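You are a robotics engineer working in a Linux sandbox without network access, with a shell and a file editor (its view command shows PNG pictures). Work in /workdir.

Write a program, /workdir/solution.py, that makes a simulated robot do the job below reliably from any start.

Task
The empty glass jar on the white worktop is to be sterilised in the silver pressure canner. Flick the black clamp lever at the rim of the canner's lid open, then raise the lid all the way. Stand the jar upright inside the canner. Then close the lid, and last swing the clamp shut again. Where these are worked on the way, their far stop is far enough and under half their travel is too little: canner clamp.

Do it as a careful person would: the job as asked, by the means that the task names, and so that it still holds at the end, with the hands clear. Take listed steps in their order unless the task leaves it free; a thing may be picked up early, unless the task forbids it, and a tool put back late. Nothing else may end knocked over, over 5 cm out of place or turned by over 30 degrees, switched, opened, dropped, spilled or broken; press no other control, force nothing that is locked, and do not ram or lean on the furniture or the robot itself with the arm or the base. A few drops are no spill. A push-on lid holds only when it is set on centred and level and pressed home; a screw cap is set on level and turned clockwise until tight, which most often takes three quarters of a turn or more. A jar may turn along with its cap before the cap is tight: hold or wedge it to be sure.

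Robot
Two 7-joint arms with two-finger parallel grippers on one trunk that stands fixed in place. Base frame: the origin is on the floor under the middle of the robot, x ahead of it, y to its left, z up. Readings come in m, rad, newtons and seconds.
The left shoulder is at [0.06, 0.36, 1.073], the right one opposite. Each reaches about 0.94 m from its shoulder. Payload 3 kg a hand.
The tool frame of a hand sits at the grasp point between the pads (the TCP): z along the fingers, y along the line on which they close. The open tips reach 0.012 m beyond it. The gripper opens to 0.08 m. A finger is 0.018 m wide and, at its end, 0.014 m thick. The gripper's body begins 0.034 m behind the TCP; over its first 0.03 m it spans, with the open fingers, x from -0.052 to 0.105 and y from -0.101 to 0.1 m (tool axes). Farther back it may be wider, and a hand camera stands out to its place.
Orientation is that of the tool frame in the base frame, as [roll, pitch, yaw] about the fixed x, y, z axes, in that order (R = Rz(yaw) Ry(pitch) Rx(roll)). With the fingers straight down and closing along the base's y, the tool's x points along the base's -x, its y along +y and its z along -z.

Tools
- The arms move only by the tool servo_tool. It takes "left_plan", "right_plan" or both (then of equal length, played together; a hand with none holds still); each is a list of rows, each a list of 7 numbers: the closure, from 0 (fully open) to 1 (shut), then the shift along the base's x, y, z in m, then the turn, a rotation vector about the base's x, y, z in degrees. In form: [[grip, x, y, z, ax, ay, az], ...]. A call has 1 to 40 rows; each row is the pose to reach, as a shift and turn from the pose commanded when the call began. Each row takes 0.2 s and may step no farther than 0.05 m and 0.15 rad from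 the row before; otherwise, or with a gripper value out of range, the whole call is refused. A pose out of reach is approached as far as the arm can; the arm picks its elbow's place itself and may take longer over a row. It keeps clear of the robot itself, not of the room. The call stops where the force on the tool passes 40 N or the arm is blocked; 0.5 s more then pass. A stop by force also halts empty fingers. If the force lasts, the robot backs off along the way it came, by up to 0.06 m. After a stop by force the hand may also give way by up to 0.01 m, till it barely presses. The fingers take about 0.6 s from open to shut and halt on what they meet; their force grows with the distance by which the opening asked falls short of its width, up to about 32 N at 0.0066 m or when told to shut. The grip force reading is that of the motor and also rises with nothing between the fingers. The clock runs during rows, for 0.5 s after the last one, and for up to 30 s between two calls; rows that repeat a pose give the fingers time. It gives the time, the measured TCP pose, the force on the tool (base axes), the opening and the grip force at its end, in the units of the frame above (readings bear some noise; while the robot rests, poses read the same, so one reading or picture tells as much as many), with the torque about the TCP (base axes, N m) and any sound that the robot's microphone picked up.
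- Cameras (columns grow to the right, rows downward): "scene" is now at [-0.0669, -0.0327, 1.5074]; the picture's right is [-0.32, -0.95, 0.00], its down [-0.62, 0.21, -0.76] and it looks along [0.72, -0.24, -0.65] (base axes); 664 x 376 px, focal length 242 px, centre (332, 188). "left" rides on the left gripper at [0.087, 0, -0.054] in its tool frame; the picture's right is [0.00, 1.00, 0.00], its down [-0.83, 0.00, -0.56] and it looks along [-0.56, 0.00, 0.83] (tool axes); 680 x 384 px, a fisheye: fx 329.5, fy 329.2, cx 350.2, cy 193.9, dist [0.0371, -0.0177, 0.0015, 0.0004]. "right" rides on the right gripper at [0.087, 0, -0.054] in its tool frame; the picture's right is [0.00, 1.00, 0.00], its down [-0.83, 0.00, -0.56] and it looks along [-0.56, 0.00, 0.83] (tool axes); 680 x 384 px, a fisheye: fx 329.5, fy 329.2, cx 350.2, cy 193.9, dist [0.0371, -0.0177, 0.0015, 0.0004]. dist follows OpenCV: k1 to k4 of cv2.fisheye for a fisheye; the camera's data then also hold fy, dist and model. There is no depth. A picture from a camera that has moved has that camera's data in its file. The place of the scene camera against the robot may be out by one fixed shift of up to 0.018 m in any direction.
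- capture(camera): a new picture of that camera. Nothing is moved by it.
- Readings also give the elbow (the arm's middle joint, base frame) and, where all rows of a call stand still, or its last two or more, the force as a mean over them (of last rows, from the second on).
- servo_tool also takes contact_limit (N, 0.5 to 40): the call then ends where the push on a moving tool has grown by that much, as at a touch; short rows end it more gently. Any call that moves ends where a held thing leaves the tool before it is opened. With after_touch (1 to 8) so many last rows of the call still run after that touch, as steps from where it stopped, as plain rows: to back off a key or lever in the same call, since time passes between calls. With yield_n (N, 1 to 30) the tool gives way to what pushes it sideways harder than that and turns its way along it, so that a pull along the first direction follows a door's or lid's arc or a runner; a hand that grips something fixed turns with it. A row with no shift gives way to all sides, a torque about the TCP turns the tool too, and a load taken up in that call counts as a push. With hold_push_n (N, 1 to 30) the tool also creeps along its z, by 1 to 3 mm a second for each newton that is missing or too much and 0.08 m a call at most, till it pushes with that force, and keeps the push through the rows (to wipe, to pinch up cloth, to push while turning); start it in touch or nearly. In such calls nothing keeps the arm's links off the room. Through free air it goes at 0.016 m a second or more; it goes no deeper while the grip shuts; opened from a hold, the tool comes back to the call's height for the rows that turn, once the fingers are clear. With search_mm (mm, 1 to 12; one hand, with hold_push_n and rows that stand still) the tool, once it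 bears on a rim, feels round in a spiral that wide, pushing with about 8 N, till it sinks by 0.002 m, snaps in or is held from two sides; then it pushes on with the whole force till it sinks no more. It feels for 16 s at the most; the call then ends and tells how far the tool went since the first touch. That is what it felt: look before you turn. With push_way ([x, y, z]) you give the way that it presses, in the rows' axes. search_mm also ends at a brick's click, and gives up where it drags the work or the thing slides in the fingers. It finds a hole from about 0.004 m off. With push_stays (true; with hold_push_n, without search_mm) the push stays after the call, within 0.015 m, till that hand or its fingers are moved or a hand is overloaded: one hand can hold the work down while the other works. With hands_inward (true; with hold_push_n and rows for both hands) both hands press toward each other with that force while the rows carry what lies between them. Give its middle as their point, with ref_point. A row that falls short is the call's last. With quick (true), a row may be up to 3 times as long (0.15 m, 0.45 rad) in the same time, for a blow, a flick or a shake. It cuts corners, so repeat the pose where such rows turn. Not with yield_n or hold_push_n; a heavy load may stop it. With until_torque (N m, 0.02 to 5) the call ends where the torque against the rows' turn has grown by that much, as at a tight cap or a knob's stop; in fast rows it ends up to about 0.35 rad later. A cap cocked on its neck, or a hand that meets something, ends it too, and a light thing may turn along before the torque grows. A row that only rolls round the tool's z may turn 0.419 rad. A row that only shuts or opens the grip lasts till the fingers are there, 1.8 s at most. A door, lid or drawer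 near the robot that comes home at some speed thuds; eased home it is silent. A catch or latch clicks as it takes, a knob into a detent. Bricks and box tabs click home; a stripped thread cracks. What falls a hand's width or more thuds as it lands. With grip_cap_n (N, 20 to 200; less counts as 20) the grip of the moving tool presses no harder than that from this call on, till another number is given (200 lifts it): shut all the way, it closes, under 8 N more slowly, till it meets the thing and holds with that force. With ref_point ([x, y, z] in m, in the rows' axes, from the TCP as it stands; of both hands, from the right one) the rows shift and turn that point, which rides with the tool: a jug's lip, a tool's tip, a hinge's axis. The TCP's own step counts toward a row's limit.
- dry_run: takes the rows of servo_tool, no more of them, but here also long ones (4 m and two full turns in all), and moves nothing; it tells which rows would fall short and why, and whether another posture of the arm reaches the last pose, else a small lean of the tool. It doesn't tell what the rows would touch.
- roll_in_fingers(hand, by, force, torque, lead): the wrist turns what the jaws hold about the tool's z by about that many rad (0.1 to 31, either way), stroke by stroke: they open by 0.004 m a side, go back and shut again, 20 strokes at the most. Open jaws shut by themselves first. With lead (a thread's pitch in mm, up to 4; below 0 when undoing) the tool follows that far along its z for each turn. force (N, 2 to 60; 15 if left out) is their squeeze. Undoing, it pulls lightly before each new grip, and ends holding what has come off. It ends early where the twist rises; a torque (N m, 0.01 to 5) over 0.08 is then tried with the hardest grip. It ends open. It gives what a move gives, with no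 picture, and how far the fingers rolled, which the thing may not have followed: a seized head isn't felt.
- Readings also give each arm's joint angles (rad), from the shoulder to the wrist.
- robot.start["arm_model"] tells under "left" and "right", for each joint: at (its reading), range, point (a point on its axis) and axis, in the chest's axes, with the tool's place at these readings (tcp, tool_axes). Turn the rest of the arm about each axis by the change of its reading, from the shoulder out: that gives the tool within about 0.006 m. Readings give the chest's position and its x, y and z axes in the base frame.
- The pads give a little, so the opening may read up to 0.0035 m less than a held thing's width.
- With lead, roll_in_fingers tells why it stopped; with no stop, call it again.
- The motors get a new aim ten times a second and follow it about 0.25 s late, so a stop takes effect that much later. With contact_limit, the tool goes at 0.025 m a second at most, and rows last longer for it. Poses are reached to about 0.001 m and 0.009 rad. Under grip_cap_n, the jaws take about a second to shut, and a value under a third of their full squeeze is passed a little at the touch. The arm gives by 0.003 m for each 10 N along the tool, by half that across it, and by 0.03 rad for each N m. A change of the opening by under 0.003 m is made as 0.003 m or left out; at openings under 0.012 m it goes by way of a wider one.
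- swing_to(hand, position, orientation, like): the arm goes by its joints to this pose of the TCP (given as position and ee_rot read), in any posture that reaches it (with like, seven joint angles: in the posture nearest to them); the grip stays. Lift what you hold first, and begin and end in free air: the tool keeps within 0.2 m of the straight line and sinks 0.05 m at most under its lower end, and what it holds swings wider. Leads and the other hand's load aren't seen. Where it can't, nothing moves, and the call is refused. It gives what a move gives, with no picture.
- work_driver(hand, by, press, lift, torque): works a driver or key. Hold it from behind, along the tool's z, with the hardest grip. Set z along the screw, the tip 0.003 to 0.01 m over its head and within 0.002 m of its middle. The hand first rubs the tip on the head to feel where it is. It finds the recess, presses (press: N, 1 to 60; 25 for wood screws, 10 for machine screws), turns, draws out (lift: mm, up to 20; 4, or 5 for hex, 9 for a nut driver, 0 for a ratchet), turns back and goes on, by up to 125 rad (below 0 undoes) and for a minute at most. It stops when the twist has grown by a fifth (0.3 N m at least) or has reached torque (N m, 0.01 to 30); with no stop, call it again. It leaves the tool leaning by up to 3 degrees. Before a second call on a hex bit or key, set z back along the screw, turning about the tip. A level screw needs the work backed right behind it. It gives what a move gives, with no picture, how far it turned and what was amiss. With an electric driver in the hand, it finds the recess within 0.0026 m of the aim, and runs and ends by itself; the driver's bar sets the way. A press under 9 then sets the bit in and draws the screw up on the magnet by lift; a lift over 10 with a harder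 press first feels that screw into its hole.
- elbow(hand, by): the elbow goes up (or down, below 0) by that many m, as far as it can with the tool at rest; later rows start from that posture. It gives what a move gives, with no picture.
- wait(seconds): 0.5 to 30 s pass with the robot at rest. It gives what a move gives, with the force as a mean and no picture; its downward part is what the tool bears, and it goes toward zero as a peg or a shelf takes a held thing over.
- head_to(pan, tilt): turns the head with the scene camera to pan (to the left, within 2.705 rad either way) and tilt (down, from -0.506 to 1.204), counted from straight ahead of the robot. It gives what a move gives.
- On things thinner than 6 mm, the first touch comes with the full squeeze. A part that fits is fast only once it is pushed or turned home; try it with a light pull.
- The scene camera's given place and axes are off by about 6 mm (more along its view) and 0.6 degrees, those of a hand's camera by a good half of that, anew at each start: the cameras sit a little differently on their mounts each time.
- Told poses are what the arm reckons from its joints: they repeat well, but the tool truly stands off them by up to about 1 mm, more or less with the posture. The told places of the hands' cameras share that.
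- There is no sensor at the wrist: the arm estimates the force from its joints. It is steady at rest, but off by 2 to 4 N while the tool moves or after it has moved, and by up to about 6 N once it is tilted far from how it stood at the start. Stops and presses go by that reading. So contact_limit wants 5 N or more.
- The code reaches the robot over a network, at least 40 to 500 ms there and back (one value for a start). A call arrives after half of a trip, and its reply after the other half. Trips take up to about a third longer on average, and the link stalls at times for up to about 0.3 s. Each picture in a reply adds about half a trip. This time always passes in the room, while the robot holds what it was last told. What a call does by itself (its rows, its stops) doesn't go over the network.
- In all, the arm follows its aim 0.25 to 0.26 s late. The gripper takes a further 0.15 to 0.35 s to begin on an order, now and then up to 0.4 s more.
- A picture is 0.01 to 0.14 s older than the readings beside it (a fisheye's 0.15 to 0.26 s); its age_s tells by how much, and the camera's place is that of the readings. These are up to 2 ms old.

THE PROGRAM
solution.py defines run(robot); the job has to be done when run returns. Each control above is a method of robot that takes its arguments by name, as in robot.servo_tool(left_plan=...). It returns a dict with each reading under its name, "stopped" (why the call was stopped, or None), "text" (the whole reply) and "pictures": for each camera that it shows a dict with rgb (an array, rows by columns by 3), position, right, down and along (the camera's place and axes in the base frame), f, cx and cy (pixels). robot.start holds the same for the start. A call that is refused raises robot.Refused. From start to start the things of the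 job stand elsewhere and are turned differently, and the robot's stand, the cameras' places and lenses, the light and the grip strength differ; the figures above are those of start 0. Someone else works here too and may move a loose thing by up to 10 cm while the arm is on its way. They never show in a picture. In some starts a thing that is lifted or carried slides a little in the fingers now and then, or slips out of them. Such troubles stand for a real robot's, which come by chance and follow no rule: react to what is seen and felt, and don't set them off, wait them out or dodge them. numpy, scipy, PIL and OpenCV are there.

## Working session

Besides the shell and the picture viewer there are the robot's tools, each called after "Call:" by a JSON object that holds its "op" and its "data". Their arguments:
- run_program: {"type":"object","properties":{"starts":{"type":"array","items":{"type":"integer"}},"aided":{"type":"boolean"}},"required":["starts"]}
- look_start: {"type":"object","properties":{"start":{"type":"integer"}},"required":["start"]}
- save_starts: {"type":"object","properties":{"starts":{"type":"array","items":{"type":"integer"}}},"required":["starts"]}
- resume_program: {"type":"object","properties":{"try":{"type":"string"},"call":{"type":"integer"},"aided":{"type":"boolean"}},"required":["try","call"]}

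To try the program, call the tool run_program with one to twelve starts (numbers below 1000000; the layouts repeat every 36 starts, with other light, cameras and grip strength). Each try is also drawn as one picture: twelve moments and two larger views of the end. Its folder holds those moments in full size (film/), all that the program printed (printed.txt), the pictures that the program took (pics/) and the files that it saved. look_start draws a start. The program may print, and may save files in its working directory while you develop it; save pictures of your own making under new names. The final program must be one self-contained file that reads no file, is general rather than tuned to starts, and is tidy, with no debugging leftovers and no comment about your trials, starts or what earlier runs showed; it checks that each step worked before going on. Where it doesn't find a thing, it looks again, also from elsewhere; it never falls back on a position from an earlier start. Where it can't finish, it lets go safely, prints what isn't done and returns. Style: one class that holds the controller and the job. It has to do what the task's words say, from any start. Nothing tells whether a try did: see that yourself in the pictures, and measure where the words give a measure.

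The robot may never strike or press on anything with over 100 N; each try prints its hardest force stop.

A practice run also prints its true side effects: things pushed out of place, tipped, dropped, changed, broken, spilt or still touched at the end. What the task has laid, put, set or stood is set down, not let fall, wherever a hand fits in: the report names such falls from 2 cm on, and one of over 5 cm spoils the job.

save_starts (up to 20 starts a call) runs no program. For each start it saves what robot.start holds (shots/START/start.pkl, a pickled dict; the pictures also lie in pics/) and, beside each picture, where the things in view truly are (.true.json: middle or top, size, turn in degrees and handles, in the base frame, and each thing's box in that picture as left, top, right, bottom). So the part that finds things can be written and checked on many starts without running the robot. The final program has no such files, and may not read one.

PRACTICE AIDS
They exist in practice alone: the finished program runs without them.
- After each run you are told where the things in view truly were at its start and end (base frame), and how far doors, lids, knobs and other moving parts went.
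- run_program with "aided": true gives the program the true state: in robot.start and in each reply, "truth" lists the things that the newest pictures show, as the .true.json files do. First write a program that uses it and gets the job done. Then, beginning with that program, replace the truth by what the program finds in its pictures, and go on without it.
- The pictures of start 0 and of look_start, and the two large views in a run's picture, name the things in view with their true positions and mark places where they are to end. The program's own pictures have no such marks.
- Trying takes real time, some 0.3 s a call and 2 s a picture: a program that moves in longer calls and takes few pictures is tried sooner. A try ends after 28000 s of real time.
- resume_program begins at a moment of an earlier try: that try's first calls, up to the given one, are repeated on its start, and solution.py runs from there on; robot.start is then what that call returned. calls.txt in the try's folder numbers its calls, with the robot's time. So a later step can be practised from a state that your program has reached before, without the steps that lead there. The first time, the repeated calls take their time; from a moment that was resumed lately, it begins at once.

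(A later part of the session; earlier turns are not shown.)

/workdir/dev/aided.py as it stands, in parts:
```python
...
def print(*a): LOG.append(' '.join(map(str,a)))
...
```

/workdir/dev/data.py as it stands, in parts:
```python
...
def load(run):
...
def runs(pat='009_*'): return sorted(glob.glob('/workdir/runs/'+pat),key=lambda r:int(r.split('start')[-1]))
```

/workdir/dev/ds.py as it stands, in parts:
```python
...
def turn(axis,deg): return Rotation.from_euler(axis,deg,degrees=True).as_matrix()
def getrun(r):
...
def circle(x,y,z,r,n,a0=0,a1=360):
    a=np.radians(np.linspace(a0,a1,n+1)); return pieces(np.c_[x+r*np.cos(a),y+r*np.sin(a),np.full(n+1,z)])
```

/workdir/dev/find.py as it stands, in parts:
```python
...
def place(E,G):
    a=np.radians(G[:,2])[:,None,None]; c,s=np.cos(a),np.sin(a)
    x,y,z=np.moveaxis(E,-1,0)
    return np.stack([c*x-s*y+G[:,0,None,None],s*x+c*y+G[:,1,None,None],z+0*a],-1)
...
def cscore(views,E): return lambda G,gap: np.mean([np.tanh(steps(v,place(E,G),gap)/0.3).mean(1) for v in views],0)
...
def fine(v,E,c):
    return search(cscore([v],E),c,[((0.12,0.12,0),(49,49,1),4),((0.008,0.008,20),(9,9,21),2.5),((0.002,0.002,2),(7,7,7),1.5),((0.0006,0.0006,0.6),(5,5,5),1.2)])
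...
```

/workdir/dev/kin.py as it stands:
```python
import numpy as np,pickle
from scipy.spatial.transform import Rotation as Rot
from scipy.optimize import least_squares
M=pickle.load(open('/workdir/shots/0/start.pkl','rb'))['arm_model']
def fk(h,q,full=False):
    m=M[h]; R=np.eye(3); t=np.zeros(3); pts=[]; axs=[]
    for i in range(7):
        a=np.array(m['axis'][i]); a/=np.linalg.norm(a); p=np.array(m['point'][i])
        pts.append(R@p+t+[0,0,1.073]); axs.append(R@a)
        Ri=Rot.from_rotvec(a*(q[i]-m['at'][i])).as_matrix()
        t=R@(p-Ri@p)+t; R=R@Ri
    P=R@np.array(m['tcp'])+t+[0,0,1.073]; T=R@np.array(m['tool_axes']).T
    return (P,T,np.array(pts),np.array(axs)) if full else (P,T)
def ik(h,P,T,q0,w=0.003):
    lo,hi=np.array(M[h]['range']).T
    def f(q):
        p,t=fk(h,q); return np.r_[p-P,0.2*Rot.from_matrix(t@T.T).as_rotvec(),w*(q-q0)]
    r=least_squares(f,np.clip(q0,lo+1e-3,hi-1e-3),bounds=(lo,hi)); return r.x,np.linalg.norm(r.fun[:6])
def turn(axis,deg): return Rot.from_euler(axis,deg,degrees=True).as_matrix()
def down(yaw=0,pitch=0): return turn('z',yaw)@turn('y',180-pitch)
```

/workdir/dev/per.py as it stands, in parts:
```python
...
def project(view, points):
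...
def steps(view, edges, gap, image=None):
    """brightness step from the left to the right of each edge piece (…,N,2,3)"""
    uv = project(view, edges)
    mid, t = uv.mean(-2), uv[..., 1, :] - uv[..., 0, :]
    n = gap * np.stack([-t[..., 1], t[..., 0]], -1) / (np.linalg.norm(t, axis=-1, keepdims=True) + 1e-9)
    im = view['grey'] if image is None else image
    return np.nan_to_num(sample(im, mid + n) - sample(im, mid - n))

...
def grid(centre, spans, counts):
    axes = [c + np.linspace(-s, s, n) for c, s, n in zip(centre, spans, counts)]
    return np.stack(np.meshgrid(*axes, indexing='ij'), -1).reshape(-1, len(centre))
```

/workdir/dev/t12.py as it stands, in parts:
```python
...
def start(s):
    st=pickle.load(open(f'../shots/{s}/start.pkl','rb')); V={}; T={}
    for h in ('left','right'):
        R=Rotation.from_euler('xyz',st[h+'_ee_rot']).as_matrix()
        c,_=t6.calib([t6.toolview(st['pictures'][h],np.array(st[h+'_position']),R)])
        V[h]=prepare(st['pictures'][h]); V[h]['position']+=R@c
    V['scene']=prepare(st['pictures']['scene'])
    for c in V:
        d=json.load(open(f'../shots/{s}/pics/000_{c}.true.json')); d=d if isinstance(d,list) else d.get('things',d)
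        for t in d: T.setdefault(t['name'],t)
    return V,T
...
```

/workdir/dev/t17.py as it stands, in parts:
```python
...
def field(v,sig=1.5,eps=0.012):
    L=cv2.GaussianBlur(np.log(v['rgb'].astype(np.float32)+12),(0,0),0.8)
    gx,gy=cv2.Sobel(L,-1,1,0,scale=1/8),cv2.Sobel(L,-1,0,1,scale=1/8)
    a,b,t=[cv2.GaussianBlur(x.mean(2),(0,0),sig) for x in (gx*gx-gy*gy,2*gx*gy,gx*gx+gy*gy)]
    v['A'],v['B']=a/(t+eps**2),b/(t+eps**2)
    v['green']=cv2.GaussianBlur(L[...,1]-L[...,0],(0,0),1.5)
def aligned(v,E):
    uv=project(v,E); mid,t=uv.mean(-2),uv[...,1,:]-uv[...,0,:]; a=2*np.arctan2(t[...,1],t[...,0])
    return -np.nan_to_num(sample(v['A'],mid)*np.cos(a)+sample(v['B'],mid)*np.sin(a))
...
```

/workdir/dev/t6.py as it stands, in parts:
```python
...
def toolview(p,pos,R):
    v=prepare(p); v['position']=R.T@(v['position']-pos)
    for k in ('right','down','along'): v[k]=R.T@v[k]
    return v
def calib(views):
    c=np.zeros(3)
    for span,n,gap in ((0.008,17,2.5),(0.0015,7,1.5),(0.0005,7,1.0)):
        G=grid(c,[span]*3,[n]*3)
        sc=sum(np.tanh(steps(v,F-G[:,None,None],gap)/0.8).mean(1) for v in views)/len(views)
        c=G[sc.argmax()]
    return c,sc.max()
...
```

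```bash
cd /workdir/dev; cat > t18.py <<'E'
from t17 import *
from PIL import Image
HINGE=np.array([0.125,0,1.075])
tiles=[]
for r in data.runs():
    for x in getrun(r):
        if x['name'] in('open','knob30') and x['fresh']:
            v=x['v']; field(v); c=np.r_[x['C'][:2],x['yaw']]
            if x['name']=='open': c,_=fine(v,OPEN,c)
            A=np.arange(20,111.); o=''
            for z in (1.070,1.075,1.080):
                E=circle(0,0,z,0.1173,120)
                EE=np.array([place((E-HINGE)@turn('y',a).T+HINGE,c[None])[0] for a in A])
                s=aligned(v,EE).mean(1); s2=abs(np.tanh(steps(v,EE,1.5)/0.2)).mean(1)
                o+=f' | {A[s.argmax()]:.0f} {s.max():.2f} {A[s2.argmax()]:.0f} {s2.max():.2f}'
            print(r[-7:],x['name'],x['lid'],o)
            if x['name']=='open' and len(tiles)<6:
                im=v['rgb'].copy()
                for a in project(v,place((circle(0,0,1.07,0.1173,60)-HINGE)@turn('y',x['lid']).T+HINGE,c[None])[0,:,0]): cv2.circle(im,tuple(a.astype(int)),1,(255,0,255),-1)
                tiles.append(im[200:])
Image.fromarray(np.vstack([np.hstack(tiles[i:i+2]) for i in (0,2,4)])).save('/tmp/m.png')
E
time python t18.py
```

```text
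_start1 open 90.3  | 95 0.25 35 0.31 | 89 0.26 29 0.33 | 83 0.23 32 0.34
_start1 knob30 96.8  | 45 0.31 36 0.28 | 45 0.28 69 0.29 | 44 0.38 47 0.30
_start4 open 100.0  | 101 0.31 35 0.31 | 96 0.31 33 0.34 | 89 0.29 32 0.40
_start4 knob30 29.7  | 32 0.49 34 0.33 | 31 0.56 32 0.49 | 27 0.52 27 0.47
_start7 open 100.0  | 103 0.25 33 0.37 | 98 0.26 31 0.40 | 90 0.26 30 0.36
_start7 knob30 29.6  | 32 0.48 45 0.44 | 31 0.58 31 0.45 | 30 0.59 30 0.65
start10 open 90.6  | 96 0.26 33 0.35 | 88 0.30 31 0.33 | 80 0.29 31 0.38
start10 knob30 99.9  | 47 0.25 49 0.32 | 46 0.24 47 0.35 | 66 0.25 46 0.36
start11 open 44.0  | 48 0.25 45 0.35 | 27 0.17 27 0.36 | 26 0.12 26 0.28
start22 open 100.0  | 110 0.25 36 0.38 | 106 0.26 34 0.39 | 98 0.26 32 0.36
start22 knob30 30.0  | 32 0.38 30 0.34 | 31 0.56 43 0.46 | 30 0.66 30 0.47
start25 open 73.0  | 76 0.31 34 0.34 | 70 0.33 45 0.39 | 42 0.25 29 0.39
start28 open 87.9  | 90 0.25 21 0.32 | 84 0.25 33 0.37 | 76 0.22 32 0.34
start30 open 100.0  | 110 0.24 34 0.35 | 99 0.26 32 0.35 | 94 0.27 30 0.30
start30 knob30 30.2  | 33 0.44 45 0.37 | 32 0.49 33 0.40 | 30 0.57 31 0.51
start32 open 85.9  | 87 0.26 30 0.32 | 81 0.26 28 0.34 | 72 0.23 27 0.35
start32 knob30 85.9  | 83 0.31 83 0.32 | 44 0.35 48 0.32 | 42 0.38 40 0.29
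real	0m11.724s
user	0m11.033s
sys	0m0.628s
```

View /tmp/m.png

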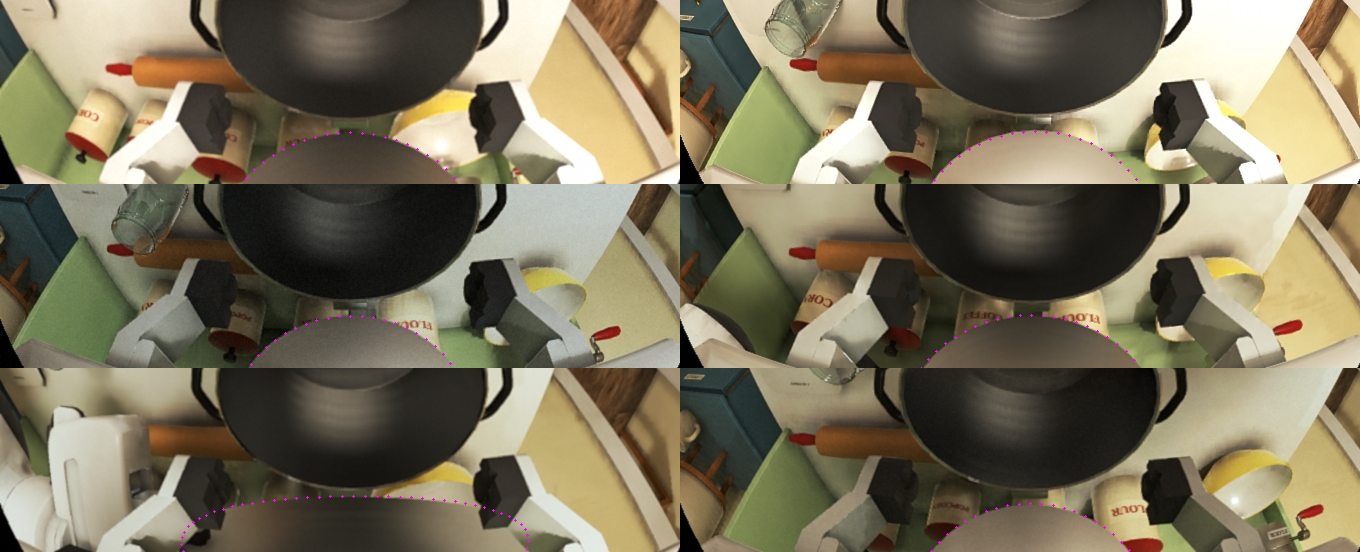

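```bash
cd /workdir/dev; cat > t19.py <<'E'
from t17 import *
import time
np.set_printoptions(precision=1,suppress=True,linewidth=220)
for r in data.runs():
    s=int(r.split('start')[-1]); st=pickle.load(open(f'../shots/{s}/start.pkl','rb')); d=data.load(r); o=[]
    for h,names in (('left',('survey','shut','open')),('right',('survey','jar_wide'))):
        R=Rotation.from_euler('xyz',st[h+'_ee_rot']).as_matrix()
        c,sc=t6.calib([t6.toolview(st['pictures'][h],np.array(st[h+'_position']),R)]); o+=[h,f'{sc:.2f}']
        for n in names:
            X=[x for x in d if x['name']==n and x['cam']==h]
            if X: c2,sc=t6.calib([t6.toolview(X[0]['pic'],*X[0]['pose'])]); o+=[(c2-c)*1000]
    print(s,*o)
def beam(score,c,levels):
    c=np.atleast_2d(c)
    for spans,counts,gap,keep in levels:
        G=(c[:,None]+grid(np.zeros(c.shape[1]),spans,counts)).reshape(-1,c.shape[1]); s=np.concatenate([score(G[i:i+2000],gap) for i in range(0,len(G),2000)]); c=G[np.argsort(-s)[:keep]]
    return c[0],s.max()
bad=0
for s in range(36):
    V,T=start(s); C=np.array(T['canner lid']['centre'][:2]); o=[]
    for vs in (['left'],['right'],['scene']):
        t=time.time()
        c,sc=beam(cscore([V[k] for k in vs],SHUT[::2]),[0.6,0,0],[((0.3,0.55,0),(61,111,1),3,200),((0,0,45),(1,1,13),3,20),((0.006,0.006,4),(5,5,3),2,1)]); o+=[np.r_[(c[:2]-C)*1000,c[2]],f'{sc:.2f}']
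    print(s,*o,round(time.time()-t,2))
E
time python t19.py
```

```text
1 left 0.61 [0.2 0.3 0. ] [0.  0.2 0.2] [0.  0.5 0. ] right 0.66 [-0.2 -0.2  0. ]
4 left 0.61 [ 0.  -0.2  0.2] [-0.3 -0.3 -0.2] [-0.2 -0.3 -0.2] right 0.72 [0.  0.  0.2] [ 0.   0.  -0.5]
7 left 0.66 [-0.2  0.2 -0.3] [-0.3  0.2 -0.2] [-0.3 -0.2 -0.2] right 0.59 [ 0.2 -0.3  0. ] [ 0.5  0.  -0.2]
10 left 0.63 [0.2 0.  0.2] [-0.2 -0.2  0.2] [ 0.3  0.  -0.2] right 0.68 [ 0.3 -0.2 -0.2]
11 left 0.60 [0.2 0.  0. ] [ 0.  -0.5 -0.2] [-0.2 -0.2  0.2] right 0.69 [ 0.  -0.2 -0.3]
22 left 0.58 [0.2 0.  0.3] [-0.3  0.  -0.2] [ 0.2 -0.2 -0.5] right 0.67 [ 0.3 -0.3  0. ] [ 0.2 -0.3  0.2]
25 left 0.58 [-0.2  0.3  0. ] [-0.2 -0.2 -0.2] [-0.2 -0.5 -0.5] right 0.62 [ 0.  -0.2  0.3] [ 0.5  0.3 -0.2]
28 left 0.59 [0.3 0.  0. ] [ 0.3 -0.2 -0.2] [0. 0. 0.] right 0.60 [-0.3  0.   0.3]
30 left 0.53 [-0.3  0.   0.2] [-0.7  0.2 -0.5] [-0.5 -0.2  0.2] right 0.74 [0.  0.2 0.2] [ 0.   0.5 -0.2]
32 left 0.56 [ 0.2 -0.5  0. ] [-0.   0.  -0.2] [0. 0. 0.] right 0.49 [-0.2  0.2  0. ] [-0.2  0.2  1.5]
0 [ 3. -6.  0.] 0.77 [-3. -0.  0.] 0.68 [ 10. -17.   0.] 0.60 0.24
1 [ 0. -3.  0.] 0.74 [-4.   0.   3.5] 0.58 [14.  3.  0.] 0.59 0.27
2 [-6.  2.  0.] 0.79 [ 0. -2.  0.] 0.55 [-10.   2.   0.] 0.60 0.27
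3 [-1. -0.  0.] 0.78 [ 5. -0.  0.] 0.54 [-22.   7.   0.] 0.69 0.26
4 [-5.  3.  0.] 0.76 [-3.  3.  0.] 0.65 [  1. -10.   0.] 0.73 0.26
5 [3. 1. 0.] 0.79 [ 3. -1.  0.] 0.61 [ 7. -5.  0.] 0.62 0.25
6 [-7.  3.  0.] 0.81 [ 0. -3.  0.] 0.65 [0. 4. 0.] 0.66 0.24
7 [-3. -0.  0.] 0.78 [-7.  4.  0.] 0.69 [ 6.  14.   3.5] 0.67 0.25
8 [ 0. -0.  0.] 0.75 [-3.  2.  0.] 0.62 [ 3.  13.   3.5] 0.62 0.25
9 [ 0. -2.  0.] 0.82 [0. 2. 0.] 0.56 [13. 15.  0.] 0.51 0.27
10 [ 2. -0.  0.] 0.77 [2. 3. 0.] 0.56 [-5. -6.  0.] 0.58 0.26
11 [-3.  4.  0.] 0.68 [-4.  -2.   3.5] 0.51 [13. -5.  0.] 0.47 0.27
12 [ 0. -5.  0.] 0.76 [-3.  3.  0.] 0.58 [  3. -14.   0.] 0.51 0.26
13 [ 3. -0.  0.] 0.75 [-4. -0.  0.] 0.61 [22.  7.  4.] 0.69 0.26
14 [-3.  1.  0.] 0.84 [-3.  2.  0.] 0.60 [-3. 11.  0.] 0.61 0.23
15 [-3. -2.  0.] 0.78 [3. 1. 0.] 0.62 [ 7. 11.  0.] 0.59 0.27
16 [-1. -0.  0.] 0.79 [ 2. -3.  0.] 0.62 [ 32. -13.   0.] 0.57 0.25
17 [ 3. -2.  0.] 0.85 [-3. -0.  0.] 0.50 [ 27. -10.   0.] 0.55 0.22
18 [ 4. -2.  0.] 0.75 [-6.  4.  0.] 0.68 [ 4. 24.  0.] 0.65 0.25
19 [ 0. -1.  0.] 0.67 [0. 3. 0.] 0.57 [-4. -1.  0.] 0.63 0.25
20 [-3. -2.  0.] 0.72 [3. 1. 0.] 0.47 [-7. -2.  0.] 0.62 0.26
21 [ 0. -0.  0.] 0.68 [0. 3. 0.] 0.58 [ 6. -7.  0.] 0.70 0.25
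22 [ 0. -0.  0.] 0.72 [0. 3. 0.] 0.59 [23.  9.  0.] 0.74 0.27
23 [-4.  2.  0.] 0.78 [-3.  2.  0.] 0.65 [ 0. 12.  0.] 0.56 0.27
24 [4. 0. 0.] 0.80 [-3.  -1.   3.5] 0.58 [17. 10.  0.] 0.60 0.27
25 [ 0. -1.  0.] 0.80 [4. 2. 0.] 0.56 [20.  2.  0.] 0.58 0.27
26 [ 0. -2.  0.] 0.69 [ 0. -2.  0.] 0.58 [3. 8. 0.] 0.67 0.25
27 [ 3. -0.  0.] 0.80 [-3.  4.  0.] 0.64 [ 3. 10.  0.] 0.68 0.25
28 [ 0. -2.  0.] 0.83 [ 3. -2.  0.] 0.58 [17.  5.  0.] 0.67 0.27
29 [ 4. -1.  0.] 0.79 [3. 6. 0.] 0.60 [-17.  -1.   0.] 0.70 0.23
30 [ 0. -0.  0.] 0.80 [-3. -1.  0.] 0.72 [ 0. -1.  0.] 0.69 0.28
31 [ 0. -1.  0.] 0.80 [0. 2. 0.] 0.57 [13.  6.  0.] 0.61 0.26
32 [-4.  0.  0.] 0.76 [0. 3. 0.] 0.58 [-16. -10.   0.] 0.61 0.26
33 [3. 1. 0.] 0.64 [0. 4. 0.] 0.56 [ 13. -15.   0.] 0.60 0.26
34 [ 7. -1.  0.] 0.75 [ 3. -0.  0.] 0.60 [-4. 23.  0.] 0.71 0.25
35 [0. 3. 0.] 0.74 [-3.  3.  0.] 0.62 [17.  6.  0.] 0.63 0.24
real	0m51.879s
user	0m43.959s
sys	0m5.557s
```

```bash
cd /workdir/dev; cat > t20.py <<'E'
from kin import *
import json
np.set_printoptions(precision=2,suppress=True,linewidth=200)
S=np.array([0.06,-0.36,1.073]); HINGE=np.array([0.125,0,1.075])
def reach(p,R):
    w=p-0.207*R[:,2]-S; a=w@R[:,2]; return np.hypot(a,np.linalg.norm(w-a*R[:,2])-0.088)
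q1,e=ik('right',np.array([0.42,-0.32,1.28]),down(90,45),np.array([-1.86,1.05,2.37,2.37,-0.05,1.12,-0.92])); print(q1,e,fk('right',q1,True)[2][3])
def edge(C,a,b,out=0):
    R=turn('y',a-90)@turn('z',-b)@down(90,90)
    return C+HINGE+turn('y',a)@(np.array([-0.05,-0.093,1.078])-HINGE)-out*R[:,2],R
for s in range(36):
    T={}
    for c in ('scene','left','right'):
        d=json.load(open(f'../shots/{s}/pics/000_{c}.true.json')); d=d if isinstance(d,list) else d.get('things',d)
        for t in d: T.setdefault(t['name'],t)
    C=np.array(T['canner lid']['centre'])*[1,1,0]
    b=next((b for b in range(0,36,5) if reach(*edge(C,103,b))<0.703),99)
    rs=[reach(*edge(C,a,b*np.clip((a-40)/55,0,1))) for a in (30,50,70,80,90,103)]
    q=q1
    q,e=ik('right',*edge(C,30,0,0.07),q); qa=q
    for a in (30,50,70,90,103): q,e=ik('right',*edge(C,a,b*np.clip((a-40)/55,0,1)),q)
    print(s,C[:2],b,np.array(rs),qa,q,round(e,4))
E
python t20.py
```

```text
[-1.99  1.18  2.31  2.26 -0.1   1.39 -1.02] 1.5725791089192396e-05 [ 0.01 -0.63  1.25]
0 [0.6  0.04] 0 [0.45 0.49 0.55 0.58 0.61 0.65] [-1.2   1.73  1.74  2.3  -0.42  0.53 -2.15] [-0.61  1.35  1.69  1.37  0.04  0.8  -1.13] 0.0
1 [0.55 0.26] 0 [0.5  0.54 0.59 0.61 0.64 0.67] [-0.67  1.58  1.64  2.18 -0.78  0.09 -1.81] [-0.17  1.39  1.69  1.2  -0.18  0.54 -1.  ] 0.0
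2 [0.6  0.06] 0 [0.45 0.5  0.56 0.59 0.61 0.65] [-1.15  1.73  1.74  2.29 -0.45  0.5  -2.12] [-0.57  1.36  1.69  1.35  0.02  0.78 -1.11] 0.0
3 [0.56 0.1 ] 0 [0.42 0.47 0.52 0.55 0.58 0.62] [-1.12  1.73  1.71  2.41 -0.61  0.36 -1.99] [-0.6   1.39  1.73  1.55 -0.06  0.61 -1.05] 0.0
4 [0.5  0.15] 0 [0.4  0.44 0.49 0.52 0.55 0.58] [-1.04  1.64  1.66  2.51 -0.76  0.15 -1.82] [-0.59  1.4   1.75  1.73 -0.13  0.43 -0.99] 0.0
5 [0.6  0.06] 0 [0.45 0.5  0.55 0.58 0.61 0.65] [-1.16  1.73  1.74  2.29 -0.45  0.5  -2.13] [-0.58  1.36  1.69  1.36  0.02  0.78 -1.12] 0.0
6 [0.65 0.  ] 0 [0.49 0.54 0.59 0.62 0.65 0.69] [-1.18  1.73  1.77  2.13 -0.35  0.68 -2.22] [-0.49  1.36  1.66  1.03  0.03  1.02 -1.13] 0.0001
7 [0.6  0.07] 0 [0.45 0.5  0.56 0.59 0.62 0.65] [-1.13  1.73  1.74  2.29 -0.47  0.48 -2.11] [-0.55  1.36  1.69  1.34  0.    0.77 -1.11] 0.0
8 [ 0.6  -0.03] 0 [0.44 0.48 0.54 0.57 0.6  0.64] [-1.35  1.73  1.76  2.31 -0.31  0.67 -2.22] [-0.75  1.33  1.68  1.41  0.1   0.88 -1.16] 0.0
9 [0.6  0.26] 10 [0.54 0.58 0.62 0.64 0.66 0.7 ] [-0.6   1.66  1.69  2.02 -0.74  0.21 -1.89] [-0.02  1.34  1.6   0.97 -0.21  0.48 -0.94] 0.0001
10 [0.68 0.1 ] 15 [0.54 0.58 0.62 0.64 0.66 0.7 ] [-0.89  1.73  1.77  1.97 -0.47  0.57 -2.15] [-0.26  1.31  1.56  0.95 -0.08  0.64 -1.02] 0.0001
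11 [0.6 0.3] 25 [0.56 0.59 0.63 0.65 0.67 0.7 ] [-0.5   1.63  1.68  1.94 -0.75  0.18 -1.88] [ 0.14  1.16  1.25  0.93 -0.09  0.17 -0.77] 0.0001
12 [0.65 0.11] 5 [0.51 0.56 0.61 0.63 0.66 0.7 ] [-0.93  1.73  1.75  2.08 -0.51  0.49 -2.11] [-0.28  1.36  1.65  0.98 -0.08  0.79 -1.07] 0.0001
13 [0.65 0.05] 0 [0.5  0.54 0.6  0.63 0.66 0.7 ] [-1.07  1.73  1.76  2.11 -0.42  0.59 -2.17] [-0.37  1.37  1.66  0.96 -0.02  0.98 -1.11] 0.0001
14 [0.6  0.23] 5 [0.52 0.56 0.61 0.63 0.66 0.69] [-0.68  1.68  1.7   2.07 -0.73  0.25 -1.9 ] [-0.11  1.38  1.67  1.02 -0.2   0.59 -0.98] 0.0
15 [0.55 0.05] 0 [0.4  0.45 0.51 0.54 0.57 0.6 ] [-1.27  1.73  1.72  2.46 -0.47  0.44 -2.09] [-0.74  1.36  1.73  1.63  0.04  0.65 -1.11] 0.0
16 [0.64 0.1 ] 0 [0.5  0.54 0.6  0.63 0.66 0.69] [-0.98  1.73  1.74  2.14 -0.5   0.48 -2.1 ] [-0.33  1.38  1.68  1.02 -0.06  0.88 -1.09] 0.0001
17 [0.6 0.2] 0 [0.5  0.55 0.6  0.63 0.66 0.69] [-0.78  1.71  1.71  2.14 -0.72  0.3  -1.92] [-0.19  1.42  1.72  1.05 -0.18  0.72 -1.03] 0.0
18 [0.6  0.06] 0 [0.45 0.5  0.55 0.58 0.61 0.65] [-1.16  1.73  1.74  2.29 -0.45  0.5  -2.12] [-0.58  1.36  1.69  1.35  0.02  0.78 -1.12] 0.0
19 [0.55 0.27] 0 [0.51 0.55 0.6  0.62 0.65 0.68] [-0.63  1.57  1.63  2.15 -0.78  0.07 -1.8 ] [-0.12  1.39  1.69  1.15 -0.18  0.54 -1.  ] 0.0
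20 [0.55 0.33] 5 [0.55 0.58 0.62 0.64 0.67 0.7 ] [-0.46  1.52  1.61  2.02 -0.77  0.02 -1.79] [ 0.08  1.35  1.6   0.96 -0.19  0.46 -0.96] 0.0
21 [ 0.55 -0.01] 0 [0.39 0.44 0.5  0.53 0.56 0.59] [-1.44  1.73  1.75  2.48 -0.33  0.58 -2.19] [-0.87  1.32  1.72  1.67  0.14  0.74 -1.17] 0.0
22 [ 0.55 -0.05] 0 [0.39 0.44 0.49 0.53 0.55 0.59] [-1.53  1.73  1.76  2.47 -0.26  0.68 -2.23] [-0.95  1.31  1.71  1.68  0.18  0.81 -1.19] 0.0
23 [0.6  0.05] 0 [0.45 0.5  0.55 0.58 0.61 0.65] [-1.18  1.73  1.74  2.3  -0.43  0.52 -2.14] [-0.6   1.36  1.69  1.36  0.03  0.79 -1.12] 0.0
24 [0.6  0.13] 0 [0.48 0.52 0.58 0.61 0.63 0.67] [-0.95  1.73  1.72  2.22 -0.62  0.38 -2.  ] [-0.38  1.4   1.71  1.23 -0.1   0.72 -1.06] 0.0
25 [0.65 0.21] 20 [0.56 0.59 0.63 0.65 0.67 0.7 ] [-0.66  1.73  1.74  1.94 -0.67  0.38 -2.  ] [-0.03  1.28  1.48  0.9  -0.19  0.41 -0.88] 0.0001
26 [0.6  0.28] 15 [0.55 0.59 0.63 0.65 0.67 0.7 ] [-0.54  1.64  1.68  1.97 -0.75  0.2  -1.88] [ 0.04  1.3   1.51  0.93 -0.2   0.37 -0.88] 0.0001
27 [0.6  0.11] 0 [0.47 0.51 0.57 0.6  0.63 0.66] [-1.02  1.73  1.73  2.25 -0.56  0.41 -2.04] [-0.45  1.39  1.7   1.27 -0.06  0.74 -1.07] 0.0
28 [0.6  0.23] 0 [0.52 0.56 0.61 0.64 0.67 0.7 ] [-0.69  1.68  1.7   2.08 -0.73  0.25 -1.91] [-0.07  1.41  1.72  0.9  -0.2   0.74 -1.03] 0.0001
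29 [0.55 0.2 ] 0 [0.47 0.51 0.56 0.59 0.61 0.65] [-0.82  1.64  1.66  2.28 -0.76  0.17 -1.84] [-0.33  1.41  1.72  1.37 -0.17  0.54 -1.  ] 0.0
30 [0.55 0.09] 0 [0.41 0.46 0.52 0.55 0.57 0.61] [-1.16  1.73  1.71  2.43 -0.57  0.37 -2.01] [-0.65  1.38  1.74  1.59 -0.03  0.61 -1.07] 0.0
31 [0.65 0.12] 5 [0.52 0.56 0.61 0.64 0.66 0.7 ] [-0.9   1.73  1.75  2.07 -0.52  0.48 -2.1 ] [-0.25  1.36  1.65  0.95 -0.09  0.79 -1.06] 0.0001
32 [0.55 0.27] 0 [0.51 0.55 0.6  0.62 0.65 0.68] [-0.62  1.56  1.63  2.14 -0.78  0.07 -1.8 ] [-0.11  1.39  1.68  1.14 -0.18  0.55 -1.  ] 0.0
33 [0.55 0.04] 0 [0.4  0.45 0.5  0.53 0.56 0.6 ] [-1.3   1.73  1.73  2.47 -0.44  0.46 -2.11] [-0.76  1.35  1.73  1.64  0.06  0.67 -1.13] 0.0
34 [0.65 0.1 ] 5 [0.51 0.55 0.6  0.63 0.66 0.69] [-0.96  1.73  1.75  2.09 -0.49  0.51 -2.13] [-0.32  1.36  1.65  1.02 -0.06  0.79 -1.08] 0.0001
35 [0.6  0.09] 0 [0.46 0.51 0.56 0.59 0.62 0.66] [-1.06  1.73  1.73  2.27 -0.53  0.44 -2.07] [-0.49  1.38  1.7   1.3  -0.04  0.75 -1.09] 0.0
```

```bash
cd /workdir && cat dev/aided.py
```

```text
import pickle
import numpy as np
from scipy.spatial.transform import Rotation

LOG=[]
def print(*a): LOG.append(' '.join(map(str,a)))
UP=np.array([0,0,1.])
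def turn(axis,deg): return Rotation.from_euler(axis,deg,degrees=True).as_matrix()
def down(yaw=0,pitch=0): return turn('z',yaw)@turn('y',180-pitch)
SH={'left':np.array([0.06,0.36]),'right':np.array([0.06,-0.36])}
PARK={'left':np.array([0.33,0.44,1.33]),'right':np.array([0.33,-0.42,1.33])}
HINGE=np.array([0.125,0,1.075]); KNOB=np.array([-0.05,0,1.105]); WING=np.array([-0.131,0,1.107])

class Job:
    def __init__(s,robot):
        s.r=robot; s.s=robot.start; s.g={h:0. for h in SH}; s.saved=[]; s.tr={}; s.log=[]
        s.cmd={h:s.pose(h) for h in SH}
        s.note(robot.start)
    def note(s,d):
        for t in d.get('truth',[]):
            if 'size' in t or 'pivot' in t: s.tr[t['name']]=t
    def pose(s,h): return np.array(s.s[h+'_position']),Rotation.from_euler('xyz',s.s[h+'_ee_rot']).as_matrix()
    def show(s,h,tag=''):
        d=s.s; p,R=s.pose(h)
        s.log.append((tag,h,d[h+'_joint angles'],d[h+'_position']))
        print(f"{tag:10s}",d['t'],h[0],d[h+'_position'],'err',np.round((p-s.cmd[h][0])*1000,1),round(np.degrees(Rotation.from_matrix(R@s.cmd[h][1].T).magnitude()),1),'F',d[h+'_contact_force'],'T',d[h+'_wrist_torque'],'op',d[h+'_opening'],d[h+'_grip_force'],'q',[round(x,2) for x in d[h+'_joint angles']],d['stopped'] or '',d.get('heard',''),*[l for l in d['text'].split('\n') if 'short' in l])
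    def move(s,h,poses,tag='',opening=None,step=0.04,astep=0.13,hold=0,**kw):
        if opening is not None: s.g[h]=1-opening/0.08
        p,R=s.cmd[h]; pts=[]
        for q,Q in poses:
            q=np.array(q,float); Q=R if Q is None else Q
            rv=Rotation.from_matrix(Q@R.T).as_rotvec()
            n=max(1,int(np.ceil(max(np.linalg.norm(q-p)/step,np.linalg.norm(rv)/astep))))
            for i in range(1,n+1): pts.append((p+(q-p)*i/n,Rotation.from_rotvec(rv*i/n).as_matrix()@R))
            p,R=q,Q
        pts+=[pts[-1]]*hold
        while pts:
            ch,pts=pts[:40],pts[40:]
            p0,R0=s.cmd[h]
            while len(ch)>1 and max(Rotation.from_matrix(Q@R0.T).magnitude() for q,Q in ch)>2.9: pts.insert(0,ch.pop())
            rows=[[float(x) for x in (s.g[h],*(q-p0),*Rotation.from_matrix(Q@R0.T).as_rotvec(degrees=True))] for q,Q in ch]
            s.s=s.r.servo_tool(**{h+'_plan':rows},**kw)
            s.cmd[h]=ch[-1]
            bad=s.s['stopped'] or np.linalg.norm(s.pose(h)[0]-ch[-1][0])>0.008
            s.show(h,('!!' if bad else '')+tag)
            if bad: s.cmd[h]=s.pose(h)
            if s.s['stopped']: return False
        return True
    def grip(s,h,opening,tag='grip',**kw):
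        s.g[h]=float(np.clip(1-opening/0.08,0,1))
        s.s=s.r.servo_tool(**{h+'_plan':[[s.g[h],0,0,0,0,0,0]]*2},**kw); s.show(h,tag)
        return s.s[h+'_opening']
    def look(s,c,name):
        d=s.r.capture(camera=c); p=d['pictures'][c]; s.note(d)
        s.saved.append((name,c,{k:v for k,v in p.items() if k!='rgb'},d.get('truth'),s.pose(c) if c!='scene' else None,s.s.get(c+'_opening')))
        l=s.tr.get('canner lid',{}); j=s.tr.get('cream jar',{})
        print('   look',name,'lid',l.get('pivot'),l.get('axis'),l.get('now'),'clamp',s.tr.get('canner clamp',{}).get('now'),'jar',j.get('centre'),j.get('tilt'))
        return p
    def at(s,p): return s.C+turn('z',s.yaw)@np.array(p,float)
    def canner_truth(s):
        l=s.tr['canner lid']; s.yaw=np.degrees(np.arctan2(-l['axis'][0],l['axis'][1]))
        s.C=np.array(l['pivot'])-turn('z',s.yaw)@HINGE; s.C[2]=0
        s.clamp=s.tr['canner clamp']['now']
    def measure(s,name):
        s.move('left',[(s.at([-0.105,0,1.22]),down(s.yaw))],'look',opening=0.08,hold=2)
        s.look('left',name); s.canner_truth()
    def park(s,h):
        p,R=s.cmd[h]
        s.move(h,[(PARK[h],down())],'park')
    def turn_clamp(s,goal):
        h='left'; W=s.at(WING); y0=s.yaw+s.clamp-180; y1=s.yaw+goal-180
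        s.move(h,[(W+0.08*UP,down(s.yaw-90)),(W+0.03*UP,down(y0))],'over wing',opening=0.04)
        s.move(h,[(W,None)],'wing',contact_limit=8)
        s.grip(h,0,grip_cap_n=200)
        s.move(h,[(W,down(y1+3*np.sign(y1-y0)))],'turn',astep=0.08,hold=1)
        s.grip(h,0.04)
        s.move(h,[(W+0.04*UP,None),(W+0.08*UP,down(s.yaw-90))],'off wing')
    def lid_point(s,a,p): return s.at(HINGE+turn('y',a)@(np.array(p)-HINGE))
    def knob(s,a): return s.lid_point(a,KNOB),down(s.yaw)
    def edge(s,a,out=0):
        return s.lid_point(a,[-0.05,-0.093-out,1.078]),turn('z',s.yaw)@turn('y',a-90)@down(90,90)
    def open_lid(s):
        l,r='left','right'
        K,R=s.knob(0)
        s.move(l,[(K+0.035*UP,R)],'over knob',opening=0.06)
        s.move(l,[(K,R)],'knob',contact_limit=8)
        s.grip(l,0,grip_cap_n=200)
        s.move(l,[s.knob(a) for a in range(2,31,2)],'lid30')
        p,R=s.edge(30,0.07)
        s.move(r,[([0.42,min(p[1]-0.05,-0.2),1.27],down(90,45)),(p,R)],'side',opening=0.05)
        s.move(r,[s.edge(30)],'edge',step=0.02)
        w=s.grip(r,0,grip_cap_n=20); s.grip(r,w+0.006)
        s.grip(l,0.06)
        K=s.cmd[l][0]
        s.move(l,[(K+0.06*UP,None),(PARK[l],down())],'park')
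        s.move(r,[s.edge(a) for a in range(33,97,3)],'lid96')
        s.move(r,[s.edge(a) for a in (97,98,99,99.5,100,100.5,101)],'lid100',contact_limit=5)
        s.grip(r,0.05)
        s.leave_edge(100)
    def leave_edge(s,a):
        p,R=s.edge(a,0.05)
        s.move('right',[(p,R),([min(p[0],s.C[0]-0.05),p[1]-0.03,1.25],None),([0.42,min(p[1]-0.05,-0.2),1.27],down(90,45)),(PARK['right'],down())],'leave')
    def close_lid(s):
        l,r='left','right'
        s.park(l)
        p,R=s.edge(100,0.05)
        s.move(r,[([0.42,min(p[1]-0.05,-0.2),1.27],down(90,45)),([s.C[0]-0.05,p[1]-0.03,1.25],R),(p,R)],'side',opening=0.05)
        s.move(r,[s.edge(100)],'edge',step=0.02)
        w=s.grip(r,0,grip_cap_n=20); s.grip(r,w+0.006)
        s.move(r,[s.edge(a) for a in np.linspace(100,30.8,24)[1:]],'lid30')
        K,R=s.knob(30)
        s.move(l,[(K+[-0.08,0.08,0.09],R),(K+0.05*UP,R)],'over knob',opening=0.06,hold=2); s.look(l,'knob30')
        s.move(l,[(K,R)],'knob',contact_limit=8)
        s.grip(l,0,grip_cap_n=200)
        s.grip(r,0.05)
        s.leave_edge(30)
        s.move(l,[s.knob(a) for a in range(28,3,-2)],'lid4')
        s.move(l,[s.knob(a) for a in np.arange(3.5,-1.1,-0.5)],'lid0',contact_limit=7)
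        s.grip(l,0.06)
        s.move(l,[(s.cmd[l][0]+0.05*UP,None)],'off knob')
    def reach(s,h,p): return np.linalg.norm(np.array(p[:2])-SH[h])
    def lean(s,h,p,yaw):
        """pose over p, leaning outward as far as the reach needs"""
        d=np.array(p[:2])-SH[h]; rho=np.linalg.norm(d)
        for t in range(0,40,3):
            a=np.radians(t)
            if np.hypot(rho-0.207*np.sin(a)-0.088*np.cos(a),p[2]-1.073+0.207*np.cos(a)-0.088*np.sin(a))<0.705: break
        return np.array(p,float),Rotation.from_rotvec(a*np.array([d[1],-d[0],0])/rho).as_matrix()@down(yaw)
    def grasp_yaw(s,h,J):
        d=s.C[:2]-J[:2]; yaw=np.degrees(np.arctan2(d[1],d[0]))
        e=J[:2]-SH[h]; az=np.degrees(np.arctan2(e[1],e[0]))
        return min(yaw,az+105) if h=='left' else yaw
    def pick(s,h):
        for k in range(4):
            J=np.array(s.tr['cream jar']['centre'])
            s.move(h,[s.lean(h,[min(J[0]-0.1,s.C[0]-0.05),J[1],1.25],0)],'jar look',opening=0.08,hold=2); s.look(h,'jar_wide')
            J=np.array(s.tr['cream jar']['centre'])
            yaw=s.grasp_yaw(h,J); xs=min(J[0],s.C[0]+0.04)
            s.move(h,[s.lean(h,[min(xs,s.C[0]-0.03),J[1],1.16],yaw),s.lean(h,[xs,J[1],1.065],yaw),s.lean(h,[*J[:2],1.06],yaw)],'over jar',hold=2); s.look(h,'jar_near')
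            J2=np.array(s.tr['cream jar']['centre'])
            if np.linalg.norm(J2-J)>0.004:
                s.move(h,[s.lean(h,[xs,J[1],1.065],yaw),s.lean(h,[min(xs,s.C[0]-0.03),J[1],1.16],yaw)],'back'); continue
            s.move(h,[([*J[:2],1.035],down(yaw)),([*J[:2],1.011],None)],'jar',contact_limit=7)
            s.grip(h,0,grip_cap_n=200); s.look(h,'jar_gripped')
            s.move(h,[s.lean(h,[*J[:2],1.04],yaw)],'lift',step=0.015,hold=1); s.look(h,'jar_lifted')
            if s.s[h+'_opening']>0.055: return J,yaw
            s.grip(h,0.08); s.move(h,[s.lean(h,[xs,J[1],1.065],yaw),s.lean(h,[min(xs,s.C[0]-0.03),J[1],1.16],yaw)],'back')
    def jar(s):
        J=np.array(s.tr['cream jar']['centre'])
        h='right' if s.reach('right',s.C)<0.765 else 'left'
        print('hand',h,s.reach('right',s.C),s.reach('left',J))
        if h=='left' and s.reach('left',J)>0.765:
            s.park('left')
            J,yaw=s.pick('right')
            T=s.at([-0.06,-0.27,0])
            s.move('right',[([*T[:2],1.04],None)],'relay',step=0.03)
            s.move('right',[([*T[:2],1.0],None)],'set',contact_limit=6)
            s.grip('right',0.08); s.move('right',[([*T[:2],1.07],None)],'up',hold=2); s.look('right','jar_near')
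            s.move('right',[([*T[:2],1.2],None)],'up'); s.park('right')
        if h=='right': s.park('left')
        J,yaw=s.pick(h)
        xs=min(J[0],s.C[0]-0.01)
        s.move(h,[s.lean(h,[xs,J[1],1.06],yaw),s.lean(h,[xs,J[1],1.205],yaw),s.lean(h,[*s.C[:2],1.205],yaw)],'carry',step=0.03,hold=2); s.look(h,'over_pot')
        s.move(h,[s.lean(h,[*s.C[:2],z],yaw) for z in (1.17,1.14,1.11,1.08)]+[([*s.C[:2],1.055],down(yaw))],'lower',step=0.03,hold=2); s.look(h,'in_pot')
        s.move(h,[([*s.C[:2],1.0],None)],'set',contact_limit=6)
        s.grip(h,0.08)
        s.move(h,[([*s.C[:2],1.065],None)],'up',step=0.02,hold=2); s.look(h,'placed')
        s.move(h,[s.lean(h,[*s.C[:2],1.12],yaw),s.lean(h,s.at([-0.08,0,1.2]),yaw)],'up')
        if h=='right': s.park(h)
    def run(s):
        s.move('left',[([0.38,0.27,1.36],down())],'survey',hold=2); s.look('left','survey')
        s.move('right',[([0.38,-0.2,1.33],down())],'survey',hold=2); s.look('right','survey')
        s.canner_truth(); s.park('right')
        s.measure('shut'); s.turn_clamp(90); s.measure('unclamped')
        s.open_lid(); s.measure('open')
        s.jar(); s.measure('open_jar')
        s.close_lid(); s.measure('closed'); s.turn_clamp(0); s.measure('end'); s.park('left')
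def run(robot):
    j=Job(robot)
    try: j.run()
    finally:
        pickle.dump((j.saved,j.log),open('caps.pkl','wb')); open('log.txt','w').write('\n'.join(LOG))
```

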